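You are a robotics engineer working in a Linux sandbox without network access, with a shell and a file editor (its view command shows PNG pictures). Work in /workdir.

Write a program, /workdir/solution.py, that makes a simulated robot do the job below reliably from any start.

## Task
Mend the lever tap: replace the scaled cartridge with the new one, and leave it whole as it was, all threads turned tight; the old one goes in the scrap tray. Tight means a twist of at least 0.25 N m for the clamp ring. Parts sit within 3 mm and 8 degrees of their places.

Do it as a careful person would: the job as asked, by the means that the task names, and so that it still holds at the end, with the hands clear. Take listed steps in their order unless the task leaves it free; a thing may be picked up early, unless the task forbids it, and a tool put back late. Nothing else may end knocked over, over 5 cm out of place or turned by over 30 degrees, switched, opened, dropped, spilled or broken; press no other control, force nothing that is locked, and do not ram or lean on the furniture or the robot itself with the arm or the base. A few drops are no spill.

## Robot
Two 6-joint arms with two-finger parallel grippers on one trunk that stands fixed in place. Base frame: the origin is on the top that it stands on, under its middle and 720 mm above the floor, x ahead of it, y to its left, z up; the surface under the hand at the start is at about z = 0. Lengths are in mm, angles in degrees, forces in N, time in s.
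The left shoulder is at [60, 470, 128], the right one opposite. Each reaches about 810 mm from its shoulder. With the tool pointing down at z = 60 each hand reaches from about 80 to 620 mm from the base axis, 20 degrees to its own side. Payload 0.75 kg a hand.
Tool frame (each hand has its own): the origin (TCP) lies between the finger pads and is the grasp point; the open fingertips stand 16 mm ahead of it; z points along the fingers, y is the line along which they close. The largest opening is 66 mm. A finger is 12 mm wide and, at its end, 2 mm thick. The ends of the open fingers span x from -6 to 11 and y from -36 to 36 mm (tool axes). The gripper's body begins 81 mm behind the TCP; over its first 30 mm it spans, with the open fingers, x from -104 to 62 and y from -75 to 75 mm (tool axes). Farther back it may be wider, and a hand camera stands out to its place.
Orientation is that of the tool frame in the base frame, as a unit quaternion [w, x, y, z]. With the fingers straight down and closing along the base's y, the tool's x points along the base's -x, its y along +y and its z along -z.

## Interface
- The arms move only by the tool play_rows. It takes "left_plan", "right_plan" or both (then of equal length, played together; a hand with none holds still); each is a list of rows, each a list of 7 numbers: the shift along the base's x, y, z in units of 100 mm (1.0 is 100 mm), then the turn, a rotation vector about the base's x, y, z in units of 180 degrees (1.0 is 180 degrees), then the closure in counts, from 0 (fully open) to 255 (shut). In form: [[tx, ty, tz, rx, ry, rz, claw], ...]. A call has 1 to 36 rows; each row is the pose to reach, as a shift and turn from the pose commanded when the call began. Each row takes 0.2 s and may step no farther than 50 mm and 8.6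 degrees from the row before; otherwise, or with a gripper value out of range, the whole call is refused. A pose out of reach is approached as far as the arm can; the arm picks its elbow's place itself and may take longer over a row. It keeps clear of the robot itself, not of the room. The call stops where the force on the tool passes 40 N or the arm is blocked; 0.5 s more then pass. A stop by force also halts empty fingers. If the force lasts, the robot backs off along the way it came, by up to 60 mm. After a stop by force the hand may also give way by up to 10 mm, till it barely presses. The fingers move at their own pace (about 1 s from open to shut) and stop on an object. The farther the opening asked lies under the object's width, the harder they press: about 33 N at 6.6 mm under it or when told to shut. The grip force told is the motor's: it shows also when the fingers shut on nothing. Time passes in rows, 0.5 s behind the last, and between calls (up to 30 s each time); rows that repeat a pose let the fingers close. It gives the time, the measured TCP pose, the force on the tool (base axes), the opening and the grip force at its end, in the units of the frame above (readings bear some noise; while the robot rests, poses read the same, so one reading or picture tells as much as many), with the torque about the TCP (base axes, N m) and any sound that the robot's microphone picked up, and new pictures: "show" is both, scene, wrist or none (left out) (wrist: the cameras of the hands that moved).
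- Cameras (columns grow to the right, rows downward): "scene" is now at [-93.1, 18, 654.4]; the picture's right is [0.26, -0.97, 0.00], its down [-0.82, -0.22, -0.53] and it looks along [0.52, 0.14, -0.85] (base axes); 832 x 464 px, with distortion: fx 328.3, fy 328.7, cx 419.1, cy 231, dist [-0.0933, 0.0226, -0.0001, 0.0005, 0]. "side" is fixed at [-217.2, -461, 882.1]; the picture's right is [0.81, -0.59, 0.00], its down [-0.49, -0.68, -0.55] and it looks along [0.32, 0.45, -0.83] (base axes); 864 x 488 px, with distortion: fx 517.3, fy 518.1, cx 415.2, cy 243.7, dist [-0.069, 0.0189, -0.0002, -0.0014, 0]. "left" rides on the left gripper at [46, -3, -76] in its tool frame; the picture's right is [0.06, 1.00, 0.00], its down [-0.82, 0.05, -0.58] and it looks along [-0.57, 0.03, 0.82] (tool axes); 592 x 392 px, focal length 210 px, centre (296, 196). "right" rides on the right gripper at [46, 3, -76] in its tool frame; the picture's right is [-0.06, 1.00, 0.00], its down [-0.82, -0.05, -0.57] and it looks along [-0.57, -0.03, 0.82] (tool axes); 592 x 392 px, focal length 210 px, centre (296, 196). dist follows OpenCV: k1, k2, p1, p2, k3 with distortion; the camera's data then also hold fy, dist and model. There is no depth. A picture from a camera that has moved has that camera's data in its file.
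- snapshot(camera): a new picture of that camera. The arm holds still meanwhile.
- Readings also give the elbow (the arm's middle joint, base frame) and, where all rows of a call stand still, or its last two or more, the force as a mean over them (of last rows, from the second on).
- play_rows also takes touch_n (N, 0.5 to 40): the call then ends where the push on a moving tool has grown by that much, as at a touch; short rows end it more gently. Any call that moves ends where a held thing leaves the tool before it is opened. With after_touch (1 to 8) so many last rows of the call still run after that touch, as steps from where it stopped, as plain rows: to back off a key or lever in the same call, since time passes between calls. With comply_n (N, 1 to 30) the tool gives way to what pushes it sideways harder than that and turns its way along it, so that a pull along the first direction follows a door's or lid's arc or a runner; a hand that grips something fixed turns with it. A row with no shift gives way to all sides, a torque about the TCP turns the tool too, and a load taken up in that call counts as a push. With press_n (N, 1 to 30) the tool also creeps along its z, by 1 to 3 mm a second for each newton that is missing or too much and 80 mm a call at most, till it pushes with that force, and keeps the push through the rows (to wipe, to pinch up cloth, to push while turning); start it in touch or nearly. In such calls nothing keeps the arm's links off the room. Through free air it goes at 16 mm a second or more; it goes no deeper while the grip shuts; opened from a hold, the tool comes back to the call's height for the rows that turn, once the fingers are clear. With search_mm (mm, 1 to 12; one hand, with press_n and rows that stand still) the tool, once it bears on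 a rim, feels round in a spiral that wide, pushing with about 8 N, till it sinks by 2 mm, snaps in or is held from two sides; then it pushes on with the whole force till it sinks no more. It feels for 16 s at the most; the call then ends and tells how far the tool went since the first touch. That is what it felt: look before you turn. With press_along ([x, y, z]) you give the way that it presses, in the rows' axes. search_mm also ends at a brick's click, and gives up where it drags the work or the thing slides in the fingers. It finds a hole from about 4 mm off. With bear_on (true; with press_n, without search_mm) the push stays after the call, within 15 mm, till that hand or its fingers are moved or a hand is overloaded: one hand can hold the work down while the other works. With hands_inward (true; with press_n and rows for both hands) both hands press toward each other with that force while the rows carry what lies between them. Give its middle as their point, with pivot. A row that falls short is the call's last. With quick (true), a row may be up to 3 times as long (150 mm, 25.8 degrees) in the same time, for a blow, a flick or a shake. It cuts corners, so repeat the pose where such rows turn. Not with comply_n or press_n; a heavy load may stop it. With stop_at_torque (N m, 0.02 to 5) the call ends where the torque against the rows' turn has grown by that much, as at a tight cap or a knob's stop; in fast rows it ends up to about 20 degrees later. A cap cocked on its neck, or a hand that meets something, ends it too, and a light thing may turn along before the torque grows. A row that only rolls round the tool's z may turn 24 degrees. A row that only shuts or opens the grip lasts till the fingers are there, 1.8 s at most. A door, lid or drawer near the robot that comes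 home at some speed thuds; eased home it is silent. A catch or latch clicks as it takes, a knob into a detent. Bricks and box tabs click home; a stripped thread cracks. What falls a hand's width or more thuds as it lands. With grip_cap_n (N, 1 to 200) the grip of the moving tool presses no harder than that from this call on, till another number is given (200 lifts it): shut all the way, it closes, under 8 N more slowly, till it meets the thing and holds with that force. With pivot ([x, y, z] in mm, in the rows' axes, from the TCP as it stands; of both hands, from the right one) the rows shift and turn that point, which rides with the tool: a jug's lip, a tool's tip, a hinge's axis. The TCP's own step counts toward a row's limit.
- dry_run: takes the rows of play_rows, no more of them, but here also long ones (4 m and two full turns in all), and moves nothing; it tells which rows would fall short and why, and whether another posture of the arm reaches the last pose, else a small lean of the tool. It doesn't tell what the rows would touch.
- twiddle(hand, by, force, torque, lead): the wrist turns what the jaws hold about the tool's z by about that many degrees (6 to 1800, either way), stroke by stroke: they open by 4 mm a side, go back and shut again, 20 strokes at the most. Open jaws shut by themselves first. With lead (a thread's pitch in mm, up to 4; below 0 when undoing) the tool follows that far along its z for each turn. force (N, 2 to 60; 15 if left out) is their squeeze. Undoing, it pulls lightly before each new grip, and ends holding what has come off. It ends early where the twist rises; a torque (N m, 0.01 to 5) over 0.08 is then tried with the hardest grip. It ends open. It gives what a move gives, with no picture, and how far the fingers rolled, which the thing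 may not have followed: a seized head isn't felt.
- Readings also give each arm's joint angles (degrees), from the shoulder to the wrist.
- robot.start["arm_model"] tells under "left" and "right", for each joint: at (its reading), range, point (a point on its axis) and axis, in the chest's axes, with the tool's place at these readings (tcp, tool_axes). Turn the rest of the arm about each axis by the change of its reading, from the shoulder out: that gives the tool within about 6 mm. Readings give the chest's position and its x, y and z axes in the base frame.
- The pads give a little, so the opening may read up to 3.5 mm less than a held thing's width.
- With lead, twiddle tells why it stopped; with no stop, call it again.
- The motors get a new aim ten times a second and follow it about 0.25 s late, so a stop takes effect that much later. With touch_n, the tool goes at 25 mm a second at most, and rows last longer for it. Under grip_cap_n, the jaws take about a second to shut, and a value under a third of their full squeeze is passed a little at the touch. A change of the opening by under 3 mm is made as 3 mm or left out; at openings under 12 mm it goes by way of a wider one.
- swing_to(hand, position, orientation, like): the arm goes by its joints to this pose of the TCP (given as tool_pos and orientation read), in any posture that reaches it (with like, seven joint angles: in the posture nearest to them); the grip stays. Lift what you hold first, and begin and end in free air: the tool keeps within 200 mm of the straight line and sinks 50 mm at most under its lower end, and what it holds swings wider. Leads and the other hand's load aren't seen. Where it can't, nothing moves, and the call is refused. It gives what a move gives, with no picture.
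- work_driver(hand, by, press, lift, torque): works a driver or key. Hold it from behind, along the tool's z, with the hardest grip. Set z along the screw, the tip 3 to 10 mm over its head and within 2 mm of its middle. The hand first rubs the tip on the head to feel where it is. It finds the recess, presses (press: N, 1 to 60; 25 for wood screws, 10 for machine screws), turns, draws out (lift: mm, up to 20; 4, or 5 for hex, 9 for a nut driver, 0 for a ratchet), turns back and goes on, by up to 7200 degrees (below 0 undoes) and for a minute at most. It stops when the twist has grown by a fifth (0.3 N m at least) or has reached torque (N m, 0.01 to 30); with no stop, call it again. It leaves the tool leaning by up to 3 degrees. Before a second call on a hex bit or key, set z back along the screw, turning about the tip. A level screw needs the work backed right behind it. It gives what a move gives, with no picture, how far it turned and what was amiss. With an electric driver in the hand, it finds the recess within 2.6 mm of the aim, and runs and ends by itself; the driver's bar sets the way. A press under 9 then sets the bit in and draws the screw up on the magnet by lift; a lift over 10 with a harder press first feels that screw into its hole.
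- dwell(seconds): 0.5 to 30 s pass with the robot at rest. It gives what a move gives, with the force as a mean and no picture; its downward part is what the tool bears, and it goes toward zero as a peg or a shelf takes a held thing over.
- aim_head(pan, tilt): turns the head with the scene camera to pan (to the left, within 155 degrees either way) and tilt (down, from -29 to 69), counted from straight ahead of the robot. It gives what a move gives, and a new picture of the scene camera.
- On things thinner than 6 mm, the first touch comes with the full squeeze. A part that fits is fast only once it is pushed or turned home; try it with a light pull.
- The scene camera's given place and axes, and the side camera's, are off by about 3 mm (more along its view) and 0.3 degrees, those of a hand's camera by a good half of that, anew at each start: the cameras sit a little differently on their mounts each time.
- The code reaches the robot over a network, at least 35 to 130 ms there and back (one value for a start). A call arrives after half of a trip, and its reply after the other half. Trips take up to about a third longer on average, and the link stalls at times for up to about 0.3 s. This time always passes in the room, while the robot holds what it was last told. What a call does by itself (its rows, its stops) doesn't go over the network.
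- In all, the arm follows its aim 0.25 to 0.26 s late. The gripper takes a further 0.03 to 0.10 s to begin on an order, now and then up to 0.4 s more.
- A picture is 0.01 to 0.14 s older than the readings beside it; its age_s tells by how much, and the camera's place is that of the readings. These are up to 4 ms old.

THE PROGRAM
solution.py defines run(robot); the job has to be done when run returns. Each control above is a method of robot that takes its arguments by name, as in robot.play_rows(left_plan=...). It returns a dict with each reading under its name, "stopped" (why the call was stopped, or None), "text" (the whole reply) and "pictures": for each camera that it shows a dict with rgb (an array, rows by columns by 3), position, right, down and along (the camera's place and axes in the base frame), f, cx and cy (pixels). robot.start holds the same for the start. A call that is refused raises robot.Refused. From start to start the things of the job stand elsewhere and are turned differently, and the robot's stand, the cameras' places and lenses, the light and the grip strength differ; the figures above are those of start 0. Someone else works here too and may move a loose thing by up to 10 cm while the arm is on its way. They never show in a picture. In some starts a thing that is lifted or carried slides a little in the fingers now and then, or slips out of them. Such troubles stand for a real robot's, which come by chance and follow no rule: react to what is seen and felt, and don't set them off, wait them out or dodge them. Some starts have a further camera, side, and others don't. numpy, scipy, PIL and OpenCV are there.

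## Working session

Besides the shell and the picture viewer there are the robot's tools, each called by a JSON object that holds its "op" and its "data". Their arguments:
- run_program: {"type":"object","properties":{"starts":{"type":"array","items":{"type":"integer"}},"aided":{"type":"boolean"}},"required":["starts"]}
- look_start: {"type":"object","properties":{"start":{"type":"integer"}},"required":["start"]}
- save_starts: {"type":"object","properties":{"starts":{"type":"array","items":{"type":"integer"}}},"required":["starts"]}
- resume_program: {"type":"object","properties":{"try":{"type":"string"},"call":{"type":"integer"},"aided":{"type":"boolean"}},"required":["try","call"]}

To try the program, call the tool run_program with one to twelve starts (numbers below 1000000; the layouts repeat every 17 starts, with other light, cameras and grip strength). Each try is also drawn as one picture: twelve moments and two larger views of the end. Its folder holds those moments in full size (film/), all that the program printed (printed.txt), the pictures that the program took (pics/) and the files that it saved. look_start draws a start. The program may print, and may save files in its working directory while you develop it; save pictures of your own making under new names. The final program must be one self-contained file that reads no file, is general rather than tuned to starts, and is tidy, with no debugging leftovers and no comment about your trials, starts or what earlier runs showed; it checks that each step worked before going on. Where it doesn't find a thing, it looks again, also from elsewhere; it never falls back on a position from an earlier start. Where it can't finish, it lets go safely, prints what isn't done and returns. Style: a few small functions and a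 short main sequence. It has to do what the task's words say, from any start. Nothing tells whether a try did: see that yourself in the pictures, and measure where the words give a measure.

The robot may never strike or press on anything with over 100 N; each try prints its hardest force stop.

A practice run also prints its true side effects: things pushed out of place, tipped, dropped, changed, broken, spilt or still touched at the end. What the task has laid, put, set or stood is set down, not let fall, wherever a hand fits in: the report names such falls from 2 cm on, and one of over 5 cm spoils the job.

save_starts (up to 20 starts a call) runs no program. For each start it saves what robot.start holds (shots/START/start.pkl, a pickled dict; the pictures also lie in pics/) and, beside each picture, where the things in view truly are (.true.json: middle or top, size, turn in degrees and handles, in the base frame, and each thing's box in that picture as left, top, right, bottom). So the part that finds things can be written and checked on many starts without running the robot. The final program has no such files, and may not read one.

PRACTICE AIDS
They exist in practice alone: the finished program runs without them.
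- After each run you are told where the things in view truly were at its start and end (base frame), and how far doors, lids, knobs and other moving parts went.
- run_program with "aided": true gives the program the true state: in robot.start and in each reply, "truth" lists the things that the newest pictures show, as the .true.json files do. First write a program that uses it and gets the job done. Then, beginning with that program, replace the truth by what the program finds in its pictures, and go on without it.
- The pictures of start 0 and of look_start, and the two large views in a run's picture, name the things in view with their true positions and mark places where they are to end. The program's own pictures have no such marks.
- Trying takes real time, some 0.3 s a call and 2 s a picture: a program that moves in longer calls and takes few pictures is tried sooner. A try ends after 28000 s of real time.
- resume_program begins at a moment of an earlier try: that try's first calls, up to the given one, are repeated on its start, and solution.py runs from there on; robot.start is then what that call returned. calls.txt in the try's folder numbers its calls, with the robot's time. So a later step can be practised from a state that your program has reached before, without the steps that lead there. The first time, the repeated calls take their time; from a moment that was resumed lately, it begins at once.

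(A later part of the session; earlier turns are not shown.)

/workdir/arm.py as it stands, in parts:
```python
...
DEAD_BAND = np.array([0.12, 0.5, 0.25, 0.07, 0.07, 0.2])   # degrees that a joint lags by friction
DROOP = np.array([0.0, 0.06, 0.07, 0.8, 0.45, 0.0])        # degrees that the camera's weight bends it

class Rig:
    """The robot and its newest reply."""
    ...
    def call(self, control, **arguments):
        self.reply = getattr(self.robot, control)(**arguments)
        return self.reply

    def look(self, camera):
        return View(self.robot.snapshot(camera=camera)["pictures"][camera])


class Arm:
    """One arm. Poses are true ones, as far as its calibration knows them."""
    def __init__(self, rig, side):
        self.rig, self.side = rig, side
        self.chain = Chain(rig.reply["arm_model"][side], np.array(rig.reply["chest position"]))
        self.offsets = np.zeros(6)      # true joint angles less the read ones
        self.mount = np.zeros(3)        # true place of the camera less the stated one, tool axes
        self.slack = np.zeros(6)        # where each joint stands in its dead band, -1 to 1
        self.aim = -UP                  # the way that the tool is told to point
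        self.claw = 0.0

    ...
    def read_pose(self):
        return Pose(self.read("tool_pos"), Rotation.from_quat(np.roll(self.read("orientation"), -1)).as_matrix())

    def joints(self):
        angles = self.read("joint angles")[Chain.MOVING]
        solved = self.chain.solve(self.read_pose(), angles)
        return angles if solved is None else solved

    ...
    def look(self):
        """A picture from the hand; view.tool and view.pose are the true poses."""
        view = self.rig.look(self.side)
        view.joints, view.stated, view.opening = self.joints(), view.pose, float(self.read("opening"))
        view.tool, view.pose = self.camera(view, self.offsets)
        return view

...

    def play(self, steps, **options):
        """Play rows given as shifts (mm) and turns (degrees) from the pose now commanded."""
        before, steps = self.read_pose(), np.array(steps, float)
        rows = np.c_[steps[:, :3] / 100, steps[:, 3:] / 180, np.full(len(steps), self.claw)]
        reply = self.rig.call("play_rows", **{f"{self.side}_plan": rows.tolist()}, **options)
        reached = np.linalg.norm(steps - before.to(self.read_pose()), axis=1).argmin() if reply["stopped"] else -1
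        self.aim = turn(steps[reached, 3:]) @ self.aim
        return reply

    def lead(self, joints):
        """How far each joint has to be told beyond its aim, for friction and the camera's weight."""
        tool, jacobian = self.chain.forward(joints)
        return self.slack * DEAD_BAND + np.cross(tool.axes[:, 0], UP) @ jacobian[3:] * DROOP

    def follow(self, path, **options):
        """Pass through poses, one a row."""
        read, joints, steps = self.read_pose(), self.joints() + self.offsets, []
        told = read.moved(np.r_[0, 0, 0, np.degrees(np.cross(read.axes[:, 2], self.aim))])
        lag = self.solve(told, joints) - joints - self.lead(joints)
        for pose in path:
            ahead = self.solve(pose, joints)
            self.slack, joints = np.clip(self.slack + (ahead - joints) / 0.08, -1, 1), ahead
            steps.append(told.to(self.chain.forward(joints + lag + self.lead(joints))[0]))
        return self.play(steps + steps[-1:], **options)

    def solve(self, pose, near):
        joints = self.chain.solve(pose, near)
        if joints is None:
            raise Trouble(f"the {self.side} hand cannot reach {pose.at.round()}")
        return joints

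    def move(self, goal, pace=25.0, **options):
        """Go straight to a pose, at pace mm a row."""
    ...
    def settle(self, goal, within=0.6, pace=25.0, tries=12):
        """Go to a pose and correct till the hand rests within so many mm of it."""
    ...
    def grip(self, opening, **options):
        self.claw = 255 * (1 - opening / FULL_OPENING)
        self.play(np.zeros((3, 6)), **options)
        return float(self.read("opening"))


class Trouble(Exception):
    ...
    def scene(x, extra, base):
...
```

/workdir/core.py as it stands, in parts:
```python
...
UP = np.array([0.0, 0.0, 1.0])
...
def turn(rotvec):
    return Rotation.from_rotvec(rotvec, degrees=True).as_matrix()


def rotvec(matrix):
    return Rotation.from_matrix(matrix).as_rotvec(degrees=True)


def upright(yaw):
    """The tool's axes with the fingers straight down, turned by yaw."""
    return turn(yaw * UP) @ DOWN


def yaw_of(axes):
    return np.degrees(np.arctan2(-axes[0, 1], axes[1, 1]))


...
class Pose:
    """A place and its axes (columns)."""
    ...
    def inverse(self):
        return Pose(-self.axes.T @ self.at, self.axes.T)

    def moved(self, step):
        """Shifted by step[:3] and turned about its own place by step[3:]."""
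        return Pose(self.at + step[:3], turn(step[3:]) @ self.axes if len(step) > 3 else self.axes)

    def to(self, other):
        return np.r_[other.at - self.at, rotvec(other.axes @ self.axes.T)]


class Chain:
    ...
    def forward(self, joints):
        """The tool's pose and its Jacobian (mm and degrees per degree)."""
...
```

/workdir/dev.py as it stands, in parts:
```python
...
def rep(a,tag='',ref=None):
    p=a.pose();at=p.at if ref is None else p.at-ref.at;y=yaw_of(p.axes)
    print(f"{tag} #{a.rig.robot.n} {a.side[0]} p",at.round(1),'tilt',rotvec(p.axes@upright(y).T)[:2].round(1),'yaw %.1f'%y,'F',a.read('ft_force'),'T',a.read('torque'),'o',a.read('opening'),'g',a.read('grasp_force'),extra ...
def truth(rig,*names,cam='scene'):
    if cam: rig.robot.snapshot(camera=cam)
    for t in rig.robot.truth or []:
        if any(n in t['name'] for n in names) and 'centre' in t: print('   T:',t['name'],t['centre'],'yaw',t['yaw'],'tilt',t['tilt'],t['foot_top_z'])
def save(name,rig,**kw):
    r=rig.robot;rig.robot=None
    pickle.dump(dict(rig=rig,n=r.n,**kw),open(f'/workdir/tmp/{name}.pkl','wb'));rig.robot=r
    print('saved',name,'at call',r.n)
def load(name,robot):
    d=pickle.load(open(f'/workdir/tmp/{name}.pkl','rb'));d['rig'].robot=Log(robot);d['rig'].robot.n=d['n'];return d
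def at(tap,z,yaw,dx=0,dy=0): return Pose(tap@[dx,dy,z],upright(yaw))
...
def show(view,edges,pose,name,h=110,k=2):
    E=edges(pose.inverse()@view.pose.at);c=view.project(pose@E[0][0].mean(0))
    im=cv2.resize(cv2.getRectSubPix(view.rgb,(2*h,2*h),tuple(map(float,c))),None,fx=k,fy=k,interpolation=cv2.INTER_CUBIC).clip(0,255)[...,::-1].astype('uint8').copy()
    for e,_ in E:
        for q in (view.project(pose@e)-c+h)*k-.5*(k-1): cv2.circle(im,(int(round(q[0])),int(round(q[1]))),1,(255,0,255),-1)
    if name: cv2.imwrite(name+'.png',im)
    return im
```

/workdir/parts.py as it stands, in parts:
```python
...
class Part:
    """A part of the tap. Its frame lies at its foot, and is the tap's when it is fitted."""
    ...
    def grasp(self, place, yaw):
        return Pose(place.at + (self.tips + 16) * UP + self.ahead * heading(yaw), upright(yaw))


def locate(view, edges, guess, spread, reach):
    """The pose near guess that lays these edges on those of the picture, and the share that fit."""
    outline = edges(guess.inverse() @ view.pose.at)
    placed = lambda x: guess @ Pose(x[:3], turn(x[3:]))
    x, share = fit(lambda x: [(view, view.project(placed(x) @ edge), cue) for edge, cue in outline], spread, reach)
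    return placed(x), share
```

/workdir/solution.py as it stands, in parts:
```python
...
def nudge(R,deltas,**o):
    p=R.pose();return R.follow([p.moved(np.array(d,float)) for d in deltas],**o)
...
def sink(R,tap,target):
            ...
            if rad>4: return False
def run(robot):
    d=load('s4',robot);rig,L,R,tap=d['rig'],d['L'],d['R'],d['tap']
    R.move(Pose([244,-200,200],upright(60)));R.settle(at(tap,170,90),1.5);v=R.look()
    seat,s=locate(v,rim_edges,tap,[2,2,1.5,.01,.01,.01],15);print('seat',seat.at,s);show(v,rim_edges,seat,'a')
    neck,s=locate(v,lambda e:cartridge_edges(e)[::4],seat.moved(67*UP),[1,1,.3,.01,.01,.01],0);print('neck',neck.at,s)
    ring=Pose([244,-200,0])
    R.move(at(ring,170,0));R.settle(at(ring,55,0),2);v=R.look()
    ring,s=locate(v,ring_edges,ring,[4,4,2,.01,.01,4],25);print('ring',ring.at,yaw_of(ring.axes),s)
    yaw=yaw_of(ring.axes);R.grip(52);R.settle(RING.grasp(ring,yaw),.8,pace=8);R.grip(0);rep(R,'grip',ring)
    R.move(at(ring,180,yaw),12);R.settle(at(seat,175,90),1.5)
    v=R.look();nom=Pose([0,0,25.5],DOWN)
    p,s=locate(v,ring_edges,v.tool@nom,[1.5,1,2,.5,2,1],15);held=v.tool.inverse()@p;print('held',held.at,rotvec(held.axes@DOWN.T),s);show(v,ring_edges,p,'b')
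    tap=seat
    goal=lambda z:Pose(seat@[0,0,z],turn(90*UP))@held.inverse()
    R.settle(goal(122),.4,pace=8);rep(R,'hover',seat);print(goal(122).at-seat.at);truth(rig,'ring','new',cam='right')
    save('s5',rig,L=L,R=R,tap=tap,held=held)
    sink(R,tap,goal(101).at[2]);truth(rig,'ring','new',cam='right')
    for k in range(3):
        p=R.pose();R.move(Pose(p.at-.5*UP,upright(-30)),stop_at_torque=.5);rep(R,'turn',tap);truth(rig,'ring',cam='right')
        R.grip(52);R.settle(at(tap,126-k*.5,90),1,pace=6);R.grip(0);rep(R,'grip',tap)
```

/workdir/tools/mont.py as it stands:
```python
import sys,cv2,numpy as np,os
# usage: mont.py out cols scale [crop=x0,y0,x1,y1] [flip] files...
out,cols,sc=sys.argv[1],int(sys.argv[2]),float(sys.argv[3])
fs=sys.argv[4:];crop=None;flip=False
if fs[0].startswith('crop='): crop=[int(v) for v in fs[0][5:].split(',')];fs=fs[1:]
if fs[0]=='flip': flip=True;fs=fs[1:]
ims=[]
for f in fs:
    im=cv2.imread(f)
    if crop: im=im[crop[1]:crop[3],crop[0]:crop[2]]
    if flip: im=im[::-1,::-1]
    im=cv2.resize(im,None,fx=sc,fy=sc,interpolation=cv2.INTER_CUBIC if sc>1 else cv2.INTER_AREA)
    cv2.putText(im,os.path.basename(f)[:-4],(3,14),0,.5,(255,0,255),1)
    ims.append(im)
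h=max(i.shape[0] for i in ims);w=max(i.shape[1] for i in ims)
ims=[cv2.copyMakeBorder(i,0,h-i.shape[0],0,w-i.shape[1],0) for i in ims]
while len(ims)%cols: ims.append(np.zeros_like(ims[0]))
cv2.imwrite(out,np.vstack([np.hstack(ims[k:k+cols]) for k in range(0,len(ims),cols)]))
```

```bash
cd /workdir; cut -c1-200 runs/018*/printed.txt | head -16; python3 tools/mont.py tmp/m.png 2 1 runs/018*/a.png runs/018*/b.png
```

```text
seat [173.11 -16.27   1.47] 0.95
neck [172.67 -16.31  68.55] 0.975
ring [ 245.19 -200.09    1.48] -1.961953780271893 1.0
grip #342 r p [ 0.3 -0.5 25.5] tilt [-0.2 -0.5] yaw -1.9 F [ 3.9  4.5 -0.1] T [-0.08  0.12  0.06] o 35.4 g 33.1 
held [ 0.15 -0.04 25.35] [ 0.03  0.52 -0.  ] 0.9903846153846154
hover #358 r p [  0.6   0.9 147.1] tilt [ 0.5 -0. ] yaw 90.1 F [ 3.5 13.1  0.8] T [ 0.03  0.01 -0.1 ] o 35.2 g 33.2 
[ -0.02  -0.08 147.35]
   T: new cartridge [173.0, -20.0, 104.0] yaw -104.0 tilt 0 [67.0, 141.0]
   T: clamp ring [173.0, -19.0, 132.0] yaw 121.0 tilt 0 [122.0, 142.0]
saved s5 at call 359
sink 142.6 #360 r p [ -0.6  -0.3 141.9] tilt [0.5 0. ] yaw 90.3 F [-0.3 -1.2  0.1] T [ 0.1  -0.11 -0.1 ] o 35.2 g 33.0 
sink 137.4 #361 r p [ -0.6   0.2 139.3] tilt [0.8 0. ] yaw 90.4 F [1.4 1.6 3.7] T [-0.12  0.   -0.05] o 35.2 g 32.7 
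sink 134.8 #362 r p [ -0.5   0.4 135.2] tilt [0.8 0. ] yaw 90.3 F [-0.1 -0.9  2.2] T [-0.02 -0.06 -0.06] o 35.2 g 33.2 
sink 130.7 #363 r p [ -0.7  -0.2 131.4] tilt [0.8 0. ] yaw 90.3 F [ 0.4 -0.7  2.4] T [-0.13  0.03 -0.08] o 35.2 g 33.0 
sink 126.9 #364 r p [ -0.4   0.4 128.3] tilt [0.8 0. ] yaw 90.4 F [0.7 1.2 2.5] T [-0.16  0.   -0.07] o 35.2 g 33.1 
sink 123.8 #365 r p [  0.1   0.2 124.9] tilt [0.6 0. ] yaw 90.2 F [1.6 1.3 5. ] T [-0.02  0.03 -0.01] o 35.2 g 32.9 
```

View /workdir/tmp/m.png

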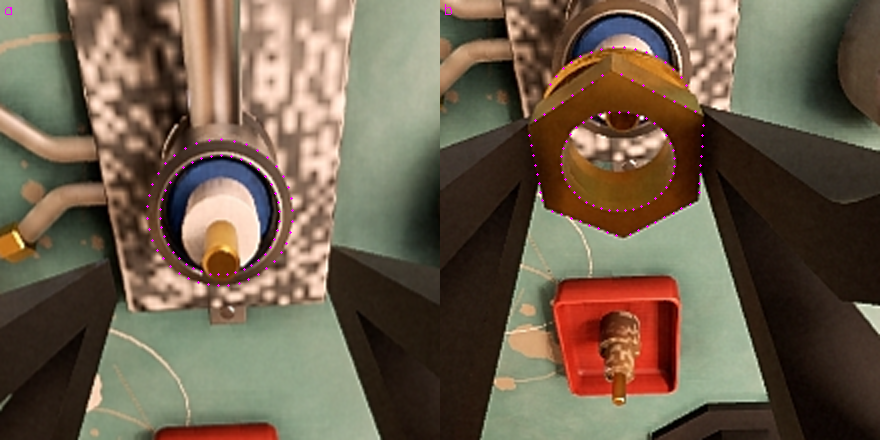

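```bash
cd /workdir; python3 - <<'E'
import sys,pickle,json;sys.path.insert(0,'/workdir')
from dev import *
def lagof(A):
    read=A.read_pose();j=A.joints()
    told=read.moved(np.r_[0,0,0,np.degrees(np.cross(read.axes[:,2],A.aim))])
    J=A.chain.forward(j)[1]
    r=np.degrees(np.cross(read.axes[:,2],A.aim))
    r2=r-J[3:]@(np.cross(read.axes[:,0],UP)@J[3:]*DROOP)
    pitch=J[3:,1];side=np.cross(UP,pitch)
    return np.array([r@pitch,r@side,r2@pitch,r2@side,np.hypot(*(read.at-A.chain.points[0])[:2]),read.at[2],J[3:,2]@pitch])
for n in ('s1','s2','s3','s4','s5'):
    d=pickle.load(open(f'tmp/{n}.pkl','rb'));print(n,lagof(d['R']),d['R'].slack)
class X: pass
for s in range(0,8):
    x=X();x.start=pickle.load(open(f'shots/{s}/start.pkl','rb'));rig=Rig(x)
    print(s,lagof(Arm(rig,'left')),lagof(Arm(rig,'right')))
E
```

```text
s1 [ -2.1   -0.29  -1.7    0.29 461.62 162.9    1.  ] [-1.   -1.    1.    1.   -0.97 -1.  ]
s2 [  4.64  -2.99   4.08  -2.86 235.12 215.7    1.  ] [-1. -1.  1.  1.  1.  1.]
s3 [  4.68  -0.36   4.12  -0.57 461.37 178.5    1.  ] [ 1.  1. -1. -1.  1.  1.]
s4 [ -7.21  -5.57  -6.94  -5.02 337.31  80.5    1.  ] [ 1.  1. -1.  1.  1.  1.]
s5 [  5.87  -0.71   5.31  -0.93 465.47 147.     1.  ] [ 1.  -1.   1.   0.4 -1.  -1. ]
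0 [ -1.28   0.05  -1.56  -0.47 465.44 302.4    1.  ] [ -1.06  -0.01  -1.44   0.56 327.85 304.2    1.  ]
1 [ -1.18   0.03  -1.47  -0.6  387.43 303.6    1.  ] [ -1.18  -0.02  -1.47   0.59 423.94 302.8    1.  ]
2 [ -1.05   0.06  -1.52  -0.4  322.43 304.5    1.  ] [ -0.92   0.    -1.5    0.   240.5  324.4    1.  ]
3 [ -1.24  -0.08  -1.53  -0.69 415.92 302.8    1.  ] [ -1.13   0.1   -1.51   0.65 384.41 303.8    1.  ]
4 [ -0.92   0.11  -1.5    0.11 240.2  325.9    1.  ] [ -1.13   0.08  -1.51   0.61 329.71 331.5    1.  ]
5 [ -0.92   0.    -1.5    0.01 240.5  335.1    1.  ] [ -0.81   0.05  -1.19   0.57 315.86 338.9    1.  ]
6 [ -1.28   0.05  -1.56  -0.48 462.72 302.3    1.  ] [ -1.12  -0.13  -1.42   0.5  391.48 303.2    1.  ]
7 [ -1.28   0.05  -1.56  -0.49 459.77 302.1    1.  ] [ -1.12  -0.13  -1.42   0.5  387.89 303.9    1.  ]
```

```bash
cd /workdir; python3 - <<'E'
s=open('arm.py').read()
old=s[s.index('    def play(self'):s.index('    def solve(self')]
new='''    def play(self, steps, **options):
        """Play rows given as shifts (mm) and turns (degrees) from the pose now commanded."""
        steps = np.array(steps, float)
        rows = np.c_[steps[:, :3] / 100, steps[:, 3:] / 180, np.full(len(steps), self.claw)]
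        return self.rig.call("play_rows", **{f"{self.side}_plan": rows.tolist()}, **options)

    def command(self, joints):
        """The pose that has to be commanded for the joints to truly stand so."""
        tool, jacobian = self.chain.forward(joints)
        droop = np.cross(tool.axes[:, 0], UP) @ jacobian[3:] * DROOP
        return self.chain.forward(joints - self.offsets + self.slack * DEAD_BAND + SAG + droop)[0]

    def follow(self, path, **options):
        """Pass through poses, one a row. A push that the hand now exerts stays."""
        joints, steps = self.joints() + self.offsets, []
        start = self.command(joints)
        for pose in path:
            ahead = self.solve(pose, joints)
            self.slack, joints = np.clip(self.slack + (ahead - joints) / 0.08, -1, 1), ahead
            steps.append(start.to(self.command(joints)))
        return self.play(steps + steps[-1:], **options)

'''
s=s.replace(old,new).replace('''        self.aim = -UP                  # the way that the tool is told to point\n''','')
s=s.replace('DROOP = np.array([0.0, 0.06, 0.07, 0.8, 0.45, 0.0])        # degrees that the camera\'s weight bends it','''SAG = np.array([0.0, -0.8, -0.5, 0.0, 0.0, 0.0])           # degrees that it lags by the arm's weight
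DROOP = np.array([0.0, 0.04, 0.05, 0.3, 0.3, 0.0])         # the same for the hand's lopsided weight''')
open('arm.py','w').write(s)
s=open('solution.py').read()
s=s[:s.index('def run(')]+'''
def run(robot):
    d=load('s5',robot);rig,L,R,tap,held=d['rig'],d['L'],d['R'],d['tap'],d['held']
    goal=lambda z:Pose(tap@[0,0,z],turn(90*UP))@held.inverse()
    sink(R,tap,goal(101).at[2]);truth(rig,'ring',cam='right')
    for k in range(14):
        p=R.pose()
        if k<7: o=R.move(Pose(p.at-.5*UP,upright(-30)),stop_at_torque=.4)
        else:
            for j in range(2):
                p=R.pose();o=R.follow([p.moved(np.r_[0,0,-.25,0,0,-60]*i/30) for i in range(1,31)],stop_at_torque=.4)
                if o['stopped']: break
        rep(R,'turn',tap);truth(rig,'ring',cam='right')
        if o['stopped']: break
        R.grip(52);R.settle(at(tap,125.5-k*.5,90),1,pace=6);R.grip(0)
    save('s6',rig,L=L,R=R,tap=tap)
    for j in range(4):
        nudge(R,[[0,0,0,0,0,-.5],[0,0,0,0,0,-1]]);rep(R,'more',tap)
    truth(rig,'ring',cam='right')
'''
open('solution.py','w').write(s)
E
```

```text
(no output)
```

{"op": "resume_program", "data": {"try": "018_start6", "call": 359, "aided": true}}

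```text
start 6: the program ran to its end; ended at 788 s after 64 calls; force stops 0; side effects: tap nut is still touched; picture: runs/019_start6/film.png
truly, at the start (base frame, mm): new cartridge middle [34.0, -182.0, 37.0], turned -104.0 degrees; dome cover middle [173.0, -20.0, 113.0], turned -90.0 degrees; tap handle middle [173.0, -57.0, 139.0], turned -90.0 degrees; tap scrap top [188.0, 240.0, 4.0], turned -90.0 degrees; lever tap leaflet middle [417.0, -98.0, 133.0], turned -96.0 degrees; scrap tray middle [188.0, 240.0, 14.0], turned -90.0 degrees
truly, at the end (base frame, mm): new cartridge middle [173.0, -20.0, 104.0], turned -104.0 degrees; clamp ring middle [173.0, -20.0, 106.0], turned 122.0 degrees; dome cover middle [98.0, -291.0, 10.0], turned -90.0 degrees; tap handle middle [-50.0, -270.0, 16.0], turned -90.0 degrees; scaled cartridge middle [188.0, 231.0, 41.0], turned -89.0 degrees; tap scrap top [188.0, 240.0, 4.0], turned -90.0 degrees; scrap tray middle [188.0, 240.0, 14.0], turned -90.0 degrees; lever tap leaflet middle [417.0, -98.0, 133.0], turned -96.0 degrees
.2 g 33.0 
sink 123.9 #365 r p [  0.1  -0.  125.1] tilt [0.8 0. ] yaw 90.3 F [0.  0.5 5.8] T [ 0.08 -0.01 -0.02] o 35.2 g 33.2 
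   T: clamp ring [173.0, -20.0, 110.0] yaw 121.0 tilt 0 [100.0, 120.0]
turn #367 r p [ -0.    0.6 124.7] tilt [-0.5 -0.3] yaw -30.0 F [ -2.  -12.7  -4.5] T [0.46 0.01 0.16] o 35.2 g 32.8 
   T: clamp ring [173.0, -20.0, 110.0] yaw 1.0 tilt 0 [100.0, 120.0]
turn #373 r p [ -0.3   1.1 124.8] tilt [-0.3 -0.1] yaw -30.4 F [ -2.6 -12.4  -1. ] T [ 0.56 -0.14  0.16] o 35.4 g 33.2 
   T: clamp ring [173.0, -20.0, 109.0] yaw -120.0 tilt 0 [99.0, 119.0]
turn #378 r p [ -1.2   1.4 123.6] tilt [-0.1 -0.3] yaw -29.7 F [-0.3 -3.7 -1.9] T [0.03 0.11 0.14] o 35.4 g 32.7 
   T: clamp ring [173.0, -20.0, 109.0] yaw 120.0 tilt 0 [99.0, 119.0]
turn #385 r p [ -1.4   1.2 123.2] tilt [-0.3 -0.1] yaw -29.8 F [-1.6 -5.8 -0.1] T [0.2  0.14 0.14] o 35.4 g 33.3 
   T: clamp ring [173.0, -20.0, 108.0] yaw 1.0 tilt 0 [98.0, 118.0]
turn #390 r p [ -0.1   0.7 123. ] tilt [-0.2 -0.2] yaw -30.1 F [ -2.1 -10.1  -2.7] T [0.34 0.19 0.13] o 35.2 g 32.7 
   T: clamp ring [173.0, -20.0, 108.0] yaw -119.0 tilt 0 [98.0, 117.0]
turn #395 r p [ -1.    1.3 123. ] tilt [-0.2 -0.2] yaw -29.6 F [-2.6 -6.4 -1.2] T [ 0.27 -0.03  0.13] o 35.4 g 32.6 
   T: clamp ring [173.0, -20.0, 107.0] yaw 121.0 tilt 0 [97.0, 117.0]
turn #403 r p [ -0.2   0.6 122. ] tilt [-0.1 -0.3] yaw -29.9 F [-1.7 -8.9  0.2] T [ 0.04 -0.2   0.12] o 35.2 g 33.3 
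   T: clamp ring [173.0, -20.0, 107.0] yaw 1.0 tilt 0 [97.0, 116.0]
turn #411 r p [  0.1   0.5 122.4] tilt [-1.4  0. ] yaw -30.3 F [-1.6 -5.8  1.5] T [-0.22  0.11  0.13] o 35.4 g 32.8 
   T: clamp ring [173.0, -20.0, 106.0] yaw -119.0 tilt 0 [96.0, 116.0]
turn #417 r p [ -0.8   0.6 120.8] tilt [ 0.2 -0.4] yaw -28.1 F [0.  0.4 0.4] T [-0.11  0.11 -0.15] o 35.4 g 32.8 stopped in row 31 (right hand): the torque grew by the amount asked
   T: clamp ring [173.0, -20.0, 106.0] yaw 123.0 tilt 0 [96.0, 116.0]
saved s6 at call 418
more #419 r p [ -0.8   0.6 120.8] tilt [ 0.2 -0.4] yaw -28.1 F [-0.8  0.8  0.1] T [-0.11  0.18  0.22] o 35.4 g 33.0 
more #420 r p [ -0.8   0.6 120.8] tilt [ 0.3 -0.4] yaw -28.2 F [ 0.9 -1.2  0.3] T [-0.04  0.27  0.66] o 35.4 g 32.9 
more #421 r p [ -0.8   0.6 120.8] tilt [ 0.2 -0.5] yaw -28.8 F [ 0.8 -4.7  0.4] T [ 0.13 -0.12  0.8 ] o 35.4 g 33.8 
more #422 r p [ -0.8   0.6 120.8] tilt [ 0.2 -0.5] yaw -29.5 F [-0.2 -3.9  0. ] T [ 0.12 -0.13  0.86] o 35.4 g 33.3 
   T: clamp ring [173.0, -20.0, 106.0] yaw 122.0 tilt 0 [96.0, 116.0]
```

```bash
cd /workdir; cut -c1-200 runs/019*/printed.txt | head -22
```

```text
sink 142.6 #360 r p [ -0.7  -0.3 142.1] tilt [ 0.5 -0. ] yaw 90.3 F [ 0.  -0.6 -0.1] T [ 0.06 -0.07 -0.09] o 35.2 g 33.4 
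sink 137.6 #361 r p [ -0.8   0.3 139.3] tilt [0.8 0. ] yaw 90.3 F [0.5 1.2 2.8] T [-0.12 -0.01 -0.06] o 35.2 g 33.3 
sink 134.8 #362 r p [ -0.7   0.4 135.4] tilt [0.8 0. ] yaw 90.2 F [1.  2.3 2.7] T [-0.09 -0.01 -0.08] o 35.2 g 32.6 
sink 130.9 #363 r p [ -0.8   0.3 131.9] tilt [0.8 0. ] yaw 90.2 F [0.5 1.6 2. ] T [-0.11  0.   -0.04] o 35.2 g 32.7 
sink 127.4 #364 r p [ -0.9   0.1 128.4] tilt [0.8 0. ] yaw 90.4 F [ 0.5 -0.2  3.3] T [-0.12 -0.02 -0.02] o 35.2 g 33.0 
sink 123.9 #365 r p [  0.1  -0.  125.1] tilt [0.8 0. ] yaw 90.3 F [0.  0.5 5.8] T [ 0.08 -0.01 -0.02] o 35.2 g 33.2 
   T: clamp ring [173.0, -20.0, 110.0] yaw 121.0 tilt 0 [100.0, 120.0]
turn #367 r p [ -0.    0.6 124.7] tilt [-0.5 -0.3] yaw -30.0 F [ -2.  -12.7  -4.5] T [0.46 0.01 0.16] o 35.2 g 32.8 
   T: clamp ring [173.0, -20.0, 110.0] yaw 1.0 tilt 0 [100.0, 120.0]
turn #373 r p [ -0.3   1.1 124.8] tilt [-0.3 -0.1] yaw -30.4 F [ -2.6 -12.4  -1. ] T [ 0.56 -0.14  0.16] o 35.4 g 33.2 
   T: clamp ring [173.0, -20.0, 109.0] yaw -120.0 tilt 0 [99.0, 119.0]
turn #378 r p [ -1.2   1.4 123.6] tilt [-0.1 -0.3] yaw -29.7 F [-0.3 -3.7 -1.9] T [0.03 0.11 0.14] o 35.4 g 32.7 
   T: clamp ring [173.0, -20.0, 109.0] yaw 120.0 tilt 0 [99.0, 119.0]
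turn #385 r p [ -1.4   1.2 123.2] tilt [-0.3 -0.1] yaw -29.8 F [-1.6 -5.8 -0.1] T [0.2  0.14 0.14] o 35.4 g 33.3 
   T: clamp ring [173.0, -20.0, 108.0] yaw 1.0 tilt 0 [98.0, 118.0]
turn #390 r p [ -0.1   0.7 123. ] tilt [-0.2 -0.2] yaw -30.1 F [ -2.1 -10.1  -2.7] T [0.34 0.19 0.13] o 35.2 g 32.7 
   T: clamp ring [173.0, -20.0, 108.0] yaw -119.0 tilt 0 [98.0, 117.0]
turn #395 r p [ -1.    1.3 123. ] tilt [-0.2 -0.2] yaw -29.6 F [-2.6 -6.4 -1.2] T [ 0.27 -0.03  0.13] o 35.4 g 32.6 
   T: clamp ring [173.0, -20.0, 107.0] yaw 121.0 tilt 0 [97.0, 117.0]
turn #403 r p [ -0.2   0.6 122. ] tilt [-0.1 -0.3] yaw -29.9 F [-1.7 -8.9  0.2] T [ 0.04 -0.2   0.12] o 35.2 g 33.3 
   T: clamp ring [173.0, -20.0, 107.0] yaw 1.0 tilt 0 [97.0, 116.0]
turn #411 r p [  0.1   0.5 122.4] tilt [-1.4  0. ] yaw -30.3 F [-1.6 -5.8  1.5] T [-0.22  0.11  0.13] o 35.4 g 32.8 
```

```bash
cd /workdir; python3 - <<'E'
s=open('solution.py').read()
s=s[:s.index('def run(')]+'''
DOME=Part('dome',dome_edges,19,103,2.5,47.3)
HANDLE=Part('handle',handle_edges,32,123,2.5,40,360)
def run(robot):
    d=load('s6',robot);rig,L,R,tap=d['rig'],d['L'],d['R'],d['tap']
    R.grip(66);R.move(at(tap,180,-30),10)
    for P,g in ((DOME,Pose([99,-287,0])),(HANDLE,Pose([-51.5,-230,0]))):
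        R.move(at(g,180,90));R.settle(at(g,65,90),2);v=R.look()
        g,s=locate(v,P.edges,g,[4,4,2,.01,.01,4 if P.period else .01],25);print(P.name,g.at,yaw_of(g.axes),s)
        yaw=90+yaw_of(g.axes);R.settle(P.grasp(g,yaw),.8,pace=8);R.grip(0);rep(R,'grip',g)
        nom=P.grasp(g,yaw).inverse()@g
        R.move(at(g,180,yaw),12);R.settle(at(tap,175,90,0,-4),1.5)
        v=R.look()
        p,s=locate(v,P.edges,v.tool@nom,[1,1.5,2,2,.5,3 if P.period else .01],15);held=v.tool.inverse()@p;print('held',nom.at,held.at,rotvec(held.axes@nom.axes.T),s);show(v,P.edges,p,P.name)
        goal=lambda z:tap@Pose([0,0,z])@held.inverse()
        R.settle(goal(P.seat+22),.5,pace=8);rep(R,'hover',goal(P.seat));truth(rig,P.name,cam='right')
        for k in range(11):
            nudge(R,[-2*UP,-4*UP]);rep(R,'down %d'%(22-4*k-4),goal(P.seat))
            if 'click' in rig.reply['text']: break
        truth(rig,P.name,cam='right')
        R.move(R.pose().moved(8*UP),4);rep(R,'back',goal(P.seat));R.grip(66);R.move(at(tap,180,90),10);truth(rig,P.name,cam='right')
'''
open('solution.py','w').write(s)
E
```

```text
(no output)
```

{"op": "resume_program", "data": {"try": "019_start6", "call": 418, "aided": true}}

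```text
start 6: the program ran to its end; ended at 870 s after 64 calls; force stops 0; side effects: none; picture: runs/020_start6/film.png
truly, at the start (base frame, mm): new cartridge middle [34.0, -182.0, 37.0], turned -104.0 degrees; dome cover middle [173.0, -20.0, 113.0], turned -90.0 degrees; tap handle middle [173.0, -57.0, 139.0], turned -90.0 degrees; tap scrap top [188.0, 240.0, 4.0], turned -90.0 degrees; lever tap leaflet middle [417.0, -98.0, 133.0], turned -96.0 degrees; scrap tray middle [188.0, 240.0, 14.0], turned -90.0 degrees
truly, at the end (base frame, mm): new cartridge middle [173.0, -20.0, 104.0], turned -104.0 degrees; clamp ring middle [173.0, -20.0, 106.0], turned 123.0 degrees; dome cover middle [173.0, -20.0, 114.0], turned -92.0 degrees; tap handle middle [173.0, -57.0, 140.0], turned -90.0 degrees; scaled cartridge middle [188.0, 231.0, 41.0], turned -89.0 degrees; tap scrap top [188.0, 240.0, 4.0], turned -90.0 degrees; scrap tray middle [188.0, 240.0, 14.0], turned -90.0 degrees; lever tap leaflet middle [417.0, -98.0, 133.0], turned -96.0 degrees
 F [ 0.3 -0.4 19.2] T [-0.22  0.13 -0.06] o 47.8 g 32.6 
down -18 #446 r p [-0.1  1.1  4. ] tilt [ 1.5 -0.2] yaw 89.0 F [-1.3 -1.6 23.7] T [-0.28  0.2  -0.03] o 47.8 g 33.0 
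down -22 #447 r p [0.1 1.1 3.7] tilt [ 1.8 -0.2] yaw 89.1 F [-0.6 -1.9 25.7] T [-0.42  0.26  0.  ] o 47.8 g 33.3 
   T: dome cover [173.0, -18.0, 118.0] yaw -92.0 tilt 12 [103.0, 132.0]
back #449 r p [-0.   1.1  3.5] tilt [ 1.8 -0.4] yaw 89.1 F [-2.  -3.1  7. ] T [ 0.13  0.09 -0.01] o 47.8 g 32.8 
   T: dome cover [173.0, -20.0, 114.0] yaw -92.0 tilt 0 [104.0, 123.0]
handle [ -50.54 -230.     -1.08] -0.5327793265309021 0.7386363636363636
grip #458 r p [ 1.4  3.3 19.5] tilt [-0.3  0.3] yaw 89.4 F [-0.6  0.3  0.1] T [ 0.12  0.01 -0.04] o 41.3 g 32.8 
held [ 4.   0.  18.5] [ 4.06  0.55 18.31] [ 0.34 -0.17  0.45] 0.6590909090909091
hover #465 r p [ 0.1 -0.1 21.9] tilt [0.  0.5] yaw 89.7 F [ -3.  -12.4  -4.9] T [ 0.08  0.02 -0.01] o 41.3 g 32.9 
   T: tap handle [174.0, -57.0, 162.0] yaw -90.0 tilt 0 [146.0, 178.0]
down 18 #467 r p [ 1.4  1.4 20.2] tilt [0.2 0.1] yaw 89.8 F [0.3 1.1 2.3] T [-0.08  0.06  0.03] o 41.3 g 33.3 
down 14 #468 r p [ 1.4  1.7 16.7] tilt [0.4 0.1] yaw 89.8 F [0.8 1.7 2.5] T [-0.09  0.05  0.01] o 41.3 g 33.5 
down 10 #469 r p [ 0.6  1.  15.5] tilt [0.1 0.2] yaw 89.9 F [ 0.4  5.3 11.5] T [-0.36  0.08  0.02] o 41.3 g 33.1 
down 6 #470 r p [ 0.3  0.7 15.3] tilt [0.4 0.1] yaw 89.9 F [ 0.5  3.5 14.2] T [-0.4   0.12  0.05] o 41.3 g 33.2 
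down 2 #471 r p [-0.1  0.4  5.1] tilt [0.2 0.3] yaw 89.9 F [-0.5  1.1  4.4] T [-0.13  0.03 -0.07] o 41.3 g 32.5 
down -2 #472 r p [-0.1  0.5  1.7] tilt [0.2 0.3] yaw 89.8 F [-0.4  0.1  4.7] T [-0.12  0.01 -0.07] o 41.3 g 33.3 
down -6 #473 r p [-0.2  0.7 -0.1] tilt [0.3 0.4] yaw 89.8 F [-1.2  0.5  8.6] T [-0.11 -0.14 -0.07] o 41.1 g 32.2 
down -10 #474 r p [-0.2  0.6 -0.4] tilt [0.4 0.2] yaw 89.8 F [-0.5  3.3 14.9] T [-0.4   0.08 -0.01] o 41.1 g 33.3 
down -14 #475 r p [-0.2  0.6 -0.4] tilt [0.8 0.1] yaw 89.8 F [-0.5  0.7 17.1] T [-0.39  0.2  -0.02] o 41.1 g 32.7 
down -18 #476 r p [-0.2  0.6 -0.4] tilt [1.3 0.1] yaw 89.8 F [-0.8 -2.2 19.5] T [-0.48  0.15 -0.02] o 41.1 g 32.7 
down -22 #477 r p [-0.4  1.2 -1.4] tilt [ 1.5 -0. ] yaw 89.8 F [-2.1 -3.2 22.9] T [-0.47  0.14 -0.05] o 41.3 g 33.2 
   T: tap handle [173.0, -57.0, 140.0] yaw -91.0 tilt 0 [124.0, 156.0]
back #479 r p [-0.5  1.3 -1.3] tilt [ 1.5 -0. ] yaw 89.8 F [-2.8 -6.9  1.6] T [0.15 0.07 0.01] o 41.1 g 32.8 
   T: tap handle [173.0, -57.0, 140.0] yaw -90.0 tilt 0 [124.0, 156.0]
```

```bash
cd /workdir; cut -c1-170 runs/020*/printed.txt | head -21; python3 tools/mont.py tmp/m.png 2 1 runs/020*/dome.png runs/020*/handle.png
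```

```text
dome [  99.18 -286.89    2.01] 5.180293962517389e-06 0.9313725490196079
grip #425 r p [ 0.4  3.9 18.4] tilt [-0.1  0. ] yaw 89.9 F [ 0.2 -1.7  3.1] T [ 0.18 -0.01 -0.01] o 47.8 g 32.7 
held [ 4.   0.  18.5] [ 4.44  0.39 18.67] [ 0.26 -0.19 -0.  ] 0.9607843137254902
hover #435 r p [ 0.2  0.2 22.7] tilt [0.  0.1] yaw 89.5 F [ 1.2  5.3 -2.4] T [0.04 0.02 0.06] o 47.8 g 33.3 
   T: dome cover [174.0, -19.0, 136.0] yaw -90.0 tilt 0 [127.0, 146.0]
down 18 #437 r p [ 0.6  0.6 21.1] tilt [ 0. -0.] yaw 89.2 F [0.9 5.3 2.6] T [-0.09  0.09 -0.04] o 47.8 g 33.8 
down 14 #438 r p [ 0.4 -0.7 15.5] tilt [-0.1 -0. ] yaw 89.2 F [-0.8 -4.3 -0.3] T [ 0.06 -0.11  0.07] o 47.8 g 32.8 
down 10 #439 r p [ 0.6  0.2 14.2] tilt [ 0.1 -0.1] yaw 89.2 F [1.  1.7 3.7] T [-0.14 -0.04  0.02] o 47.8 g 32.9 
down 6 #440 r p [ 0.6  0.3 11.2] tilt [ 0.1 -0.1] yaw 89.2 F [ 0.2 -0.2  5.1] T [-0.11  0.    0.01] o 47.8 g 33.2 
down 2 #441 r p [0.6 0.7 9.8] tilt [0.3 0. ] yaw 89.2 F [ 0.2  4.3 10.1] T [-0.33  0.18  0.02] o 47.8 g 32.9 
down -2 #442 r p [0.6 1.4 8.1] tilt [ 0.6 -0.1] yaw 89.2 F [ 1.2  3.1 11.5] T [-0.35  0.23  0.02] o 47.8 g 32.8 
down -6 #443 r p [-0.2  1.5  4.3] tilt [0.8 0. ] yaw 89.2 F [-0.2  1.7 13.6] T [-0.03  0.09 -0.02] o 47.9 g 33.1 
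down -10 #444 r p [-0.1  1.3  4.2] tilt [ 1. -0.] yaw 89.1 F [-0.3  3.  15.9] T [-0.16  0.18 -0.03] o 47.8 g 32.9 
down -14 #445 r p [-0.2  1.2  4.2] tilt [ 1.3 -0.2] yaw 89.1 F [ 0.3 -0.4 19.2] T [-0.22  0.13 -0.06] o 47.8 g 32.6 
down -18 #446 r p [-0.1  1.1  4. ] tilt [ 1.5 -0.2] yaw 89.0 F [-1.3 -1.6 23.7] T [-0.28  0.2  -0.03] o 47.8 g 33.0 
down -22 #447 r p [0.1 1.1 3.7] tilt [ 1.8 -0.2] yaw 89.1 F [-0.6 -1.9 25.7] T [-0.42  0.26  0.  ] o 47.8 g 33.3 
   T: dome cover [173.0, -18.0, 118.0] yaw -92.0 tilt 12 [103.0, 132.0]
back #449 r p [-0.   1.1  3.5] tilt [ 1.8 -0.4] yaw 89.1 F [-2.  -3.1  7. ] T [ 0.13  0.09 -0.01] o 47.8 g 32.8 
   T: dome cover [173.0, -20.0, 114.0] yaw -92.0 tilt 0 [104.0, 123.0]
handle [ -50.54 -230.     -1.08] -0.5327793265309021 0.7386363636363636
grip #458 r p [ 1.4  3.3 19.5] tilt [-0.3  0.3] yaw 89.4 F [-0.6  0.3  0.1] T [ 0.12  0.01 -0.04] o 41.3 g 32.8 
```

View /workdir/tmp/m.png

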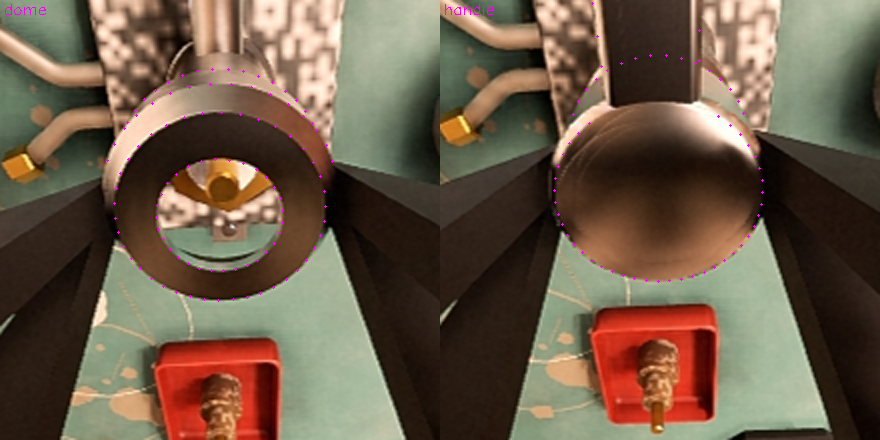

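```bash
cd /workdir; python3 - <<'E'
s=open('solution.py').read()
s=s[:s.index('def run(')]+'''
def run(robot):
    d=load('s6',robot);rig,L,R,tap=d['rig'],d['L'],d['R'],d['tap'];rig.reply=robot.start;rig.robot.n=449
    R.grip(66);R.settle(at(tap,165,90),2,pace=10)
    v=R.look();p,s=locate(v,dome_edges,tap.moved(103*UP),[1,1,2,.01,.01,.01],10);print('dome',p.at-tap.at,s)
    R.grip(29);R.settle(at(tap,143,90,0,-4),.7,pace=8)
    for k in range(14):
        nudge(R,[-2*UP,-4*UP]);rep(R,'down %d'%(143-4*k-4),tap)
        if 'heard' in rig.reply['text'] or R.read('ft_force')[2]>34: break
    truth(rig,'dome',cam='right')
    R.move(at(tap,165,90),6);R.grip(66);R.settle(at(tap,165,90),2,pace=10);truth(rig,'dome',cam='right')
    v=R.look();p,s=locate(v,dome_edges,tap.moved(103*UP),[1,1,2,.01,.01,.01],10);print('dome',p.at-tap.at,s)
    save('s7',rig,L=L,R=R,tap=tap)
    R.settle(at(tap,121.5,90,0,-4),.7,pace=8);R.grip(0);rep(R,'grip',tap)
    for k in range(8):
        nudge(R,[1.5*UP,3*UP]);rep(R,'up',tap)
        if R.pose().at[2]>130: break
'''
open('solution.py','w').write(s)
E
```

```text
(no output)
```

{"op": "resume_program", "data": {"try": "020_start6", "call": 449, "aided": true}}

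```text
start 6: the program ran to its end; ended at 861 s after 30 calls; force stops 0; side effects: tap dome is still touched; picture: runs/021_start6/film.png
truly, at the start (base frame, mm): new cartridge middle [34.0, -182.0, 37.0], turned -104.0 degrees; dome cover middle [173.0, -20.0, 113.0], turned -90.0 degrees; tap handle middle [173.0, -57.0, 139.0], turned -90.0 degrees; tap scrap top [188.0, 240.0, 4.0], turned -90.0 degrees; lever tap leaflet middle [417.0, -98.0, 133.0], turned -96.0 degrees; scrap tray middle [188.0, 240.0, 14.0], turned -90.0 degrees
truly, at the end (base frame, mm): new cartridge middle [173.0, -20.0, 104.0], turned -104.0 degrees; clamp ring middle [173.0, -20.0, 106.0], turned 123.0 degrees; dome cover middle [174.0, -20.0, 119.0], turned -92.0 degrees; tap handle middle [-50.0, -270.0, 16.0], turned -90.0 degrees; scaled cartridge middle [188.0, 231.0, 41.0], turned -89.0 degrees; tap scrap top [188.0, 240.0, 4.0], turned -90.0 degrees; scrap tray middle [188.0, 240.0, 14.0], turned -90.0 degrees; lever tap leaflet middle [417.0, -98.0, 133.0], turned -96.0 degrees
dome [  0.22   0.1  103.92] 0.9411764705882353
down 139 #460 r p [ -0.2  -3.4 139.9] tilt [0.2 0.1] yaw 90.3 F [0.3 3.  2.1] T [-0.08 -0.01  0.  ] o 28.7 g 0.1 
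down 135 #461 r p [ -0.2  -3.2 137.5] tilt [0.5 0. ] yaw 90.3 F [1.8 6.8 9.5] T [-0.27  0.02  0.07] o 28.7 g 0.0 
down 131 #462 r p [ -0.3  -3.3 137.5] tilt [ 0.9 -0. ] yaw 90.2 F [ 1.2  5.9 13.7] T [-0.25  0.09  0.02] o 28.7 g 0.0 
down 127 #463 r p [ -0.4  -3.3 137.5] tilt [ 1.  -0.2] yaw 90.3 F [ 0.4 -0.1 14.6] T [-0.19  0.07  0.08] o 28.7 g 0.2 
down 123 #464 r p [ -0.4  -3.4 137.4] tilt [ 1.3 -0.2] yaw 90.2 F [ 0.5 -1.1 18.8] T [-0.36  0.21  0.02] o 28.7 g 0.0 
down 119 #465 r p [ -0.6  -3.9 136.6] tilt [ 1.4 -0.3] yaw 90.3 F [ 0.6 -1.8 22.2] T [-0.51  0.32  0.04] o 28.7 g 0.0 heard: snap
   T: dome cover [173.0, -20.0, 113.0] yaw -92.0 tilt 0 [103.0, 122.0]
   T: dome cover [173.0, -20.0, 113.0] yaw -92.0 tilt 0 [103.0, 122.0]
dome [ -0.28   0.18 102.78] 0.9117647058823529
saved s7 at call 471
grip #476 r p [  0.3  -3.4 122.3] tilt [ 0.  -0.1] yaw 90.3 F [-3.3 -6.  -0.1] T [ 0.12 -0.01 -0.07] o 47.3 g 32.6 
up #477 r p [  0.3  -3.3 122.3] tilt [-0.  0.] yaw 90.3 F [-1.8 -6.9 -9.4] T [ 0.19 -0.23 -0.07] o 47.3 g 32.5 
up #478 r p [  0.3  -3.3 122.3] tilt [-0.  0.] yaw 90.3 F [ -2.1  -4.2 -13.9] T [ 0.28 -0.04 -0.02] o 47.3 g 32.9 
up #479 r p [  0.9  -3.9 128.9] tilt [-0.2 -0.1] yaw 90.4 F [-0.1 -1.4 -4.5] T [ 0.12  0.03 -0.05] o 47.3 g 32.4 heard: pop
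```

```bash
cd /workdir; cut -c1-170 runs/021*/printed.txt | head -4
```

```text
dome [  0.22   0.1  103.92] 0.9411764705882353
down 139 #460 r p [ -0.2  -3.4 139.9] tilt [0.2 0.1] yaw 90.3 F [0.3 3.  2.1] T [-0.08 -0.01  0.  ] o 28.7 g 0.1 
down 135 #461 r p [ -0.2  -3.2 137.5] tilt [0.5 0. ] yaw 90.3 F [1.8 6.8 9.5] T [-0.27  0.02  0.07] o 28.7 g 0.0 
down 131 #462 r p [ -0.3  -3.3 137.5] tilt [ 0.9 -0. ] yaw 90.2 F [ 1.2  5.9 13.7] T [-0.25  0.09  0.02] o 28.7 g 0.0 
```

```bash
cd /workdir; python3 - <<'E'
import sys,pickle,json;sys.path.insert(0,'/workdir')
from dev import *
log=pickle.load(open('runs/008_start6/log.pkl','rb'))
seen=set()
for n,k,o in log:
    if n not in seen: seen.add(n);print(n,[q for q in o if not q.startswith(('left_','right_'))],len(o))
d=pickle.load(open('tmp/s7.pkl','rb'));L,R=d['L'],d['R'];print(L.chain.limits.tolist())
for A,yaw in ((L,-90),(R,90)):
  for xy in ((173,-70),(173,-20),(173,30),(123,30),(123,-70)):
    j=A.joints();out=[]
    for z in range(160,290,5):
        q=A.chain.solve(Pose([*xy,z],upright(yaw)),j)
        if q is None or (q<A.chain.limits[:,0]).any() or (q>A.chain.limits[:,1]).any(): break
        j=q
    print(A.side,xy,'zmax',z-5,j.round())
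best=None
T=[]
for s in (4,8,13):
    dd=pickle.load(open(f'shots/{s}/start.pkl','rb'));t=[q for q in json.load(open(f'shots/{s}/pics/000_side.true.json'))['things'] if 'leaflet' in q['name']][0];b=t['box']
    im=dd['pictures']['side']['rgb'][max(b[1],0):b[3],max(b[0],0):b[2]];print(b)
import glob
for f in sorted(glob.glob('runs/016_start6/pics/*scene.png'))+sorted(glob.glob('runs/016_start6/film/*'))[:3]: print(f)
E
```

```text
start ['stopped', 'text', 'time_s', 'chest position', 'chest axes', 'head pan, tilt', 'truth', 'pictures', 'arm_model'] 25
play_rows ['stopped', 'text', 'time_s', "left joints allow a turn about the tool's z of", 'chest position', 'chest axes', 'head pan, tilt', 'truth', 'pictures'] 25
[[-175.0, 175.0], [-104.0, 70.0], [2.0, 178.0], [-175.0, 175.0], [-105.0, 126.0], [-175.0, 175.0]]
left (173, -70) zmax 175 [ 78.  51.  19.  -0. 110. -12.]
left (173, -20) zmax 265 [ 77.  42.  17.  -0. 121. -13.]
left (173, 30) zmax 280 [ 76.  23.  46.  -0. 110. -14.]
left (123, 30) zmax 280 [ 82.  20.  51.  -0. 109.  -8.]
left (123, -70) zmax 195 [ 83.  51.  15.  -0. 114.  -7.]
right (173, -70) zmax 280 [ 74.  13.  62.  -0. 105. -16.]
right (173, -20) zmax 280 [ 76.  26.  41.  -0. 112. -14.]
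right (173, 30) zmax 250 [ 77.  44.  16.  -0. 120. -13.]
right (123, 30) zmax 260 [ 83.  40.  21.  -0. 118.  -7.]
right (123, -70) zmax 280 [ 81.  11.  65.  -0. 104.  -9.]
[448, 120, 686, 344]
[86, 103, 343, 353]
[209, 117, 388, 298]
runs/016_start6/film/00_85s.png
runs/016_start6/film/01_103s.png
runs/016_start6/film/02_120s.png
```

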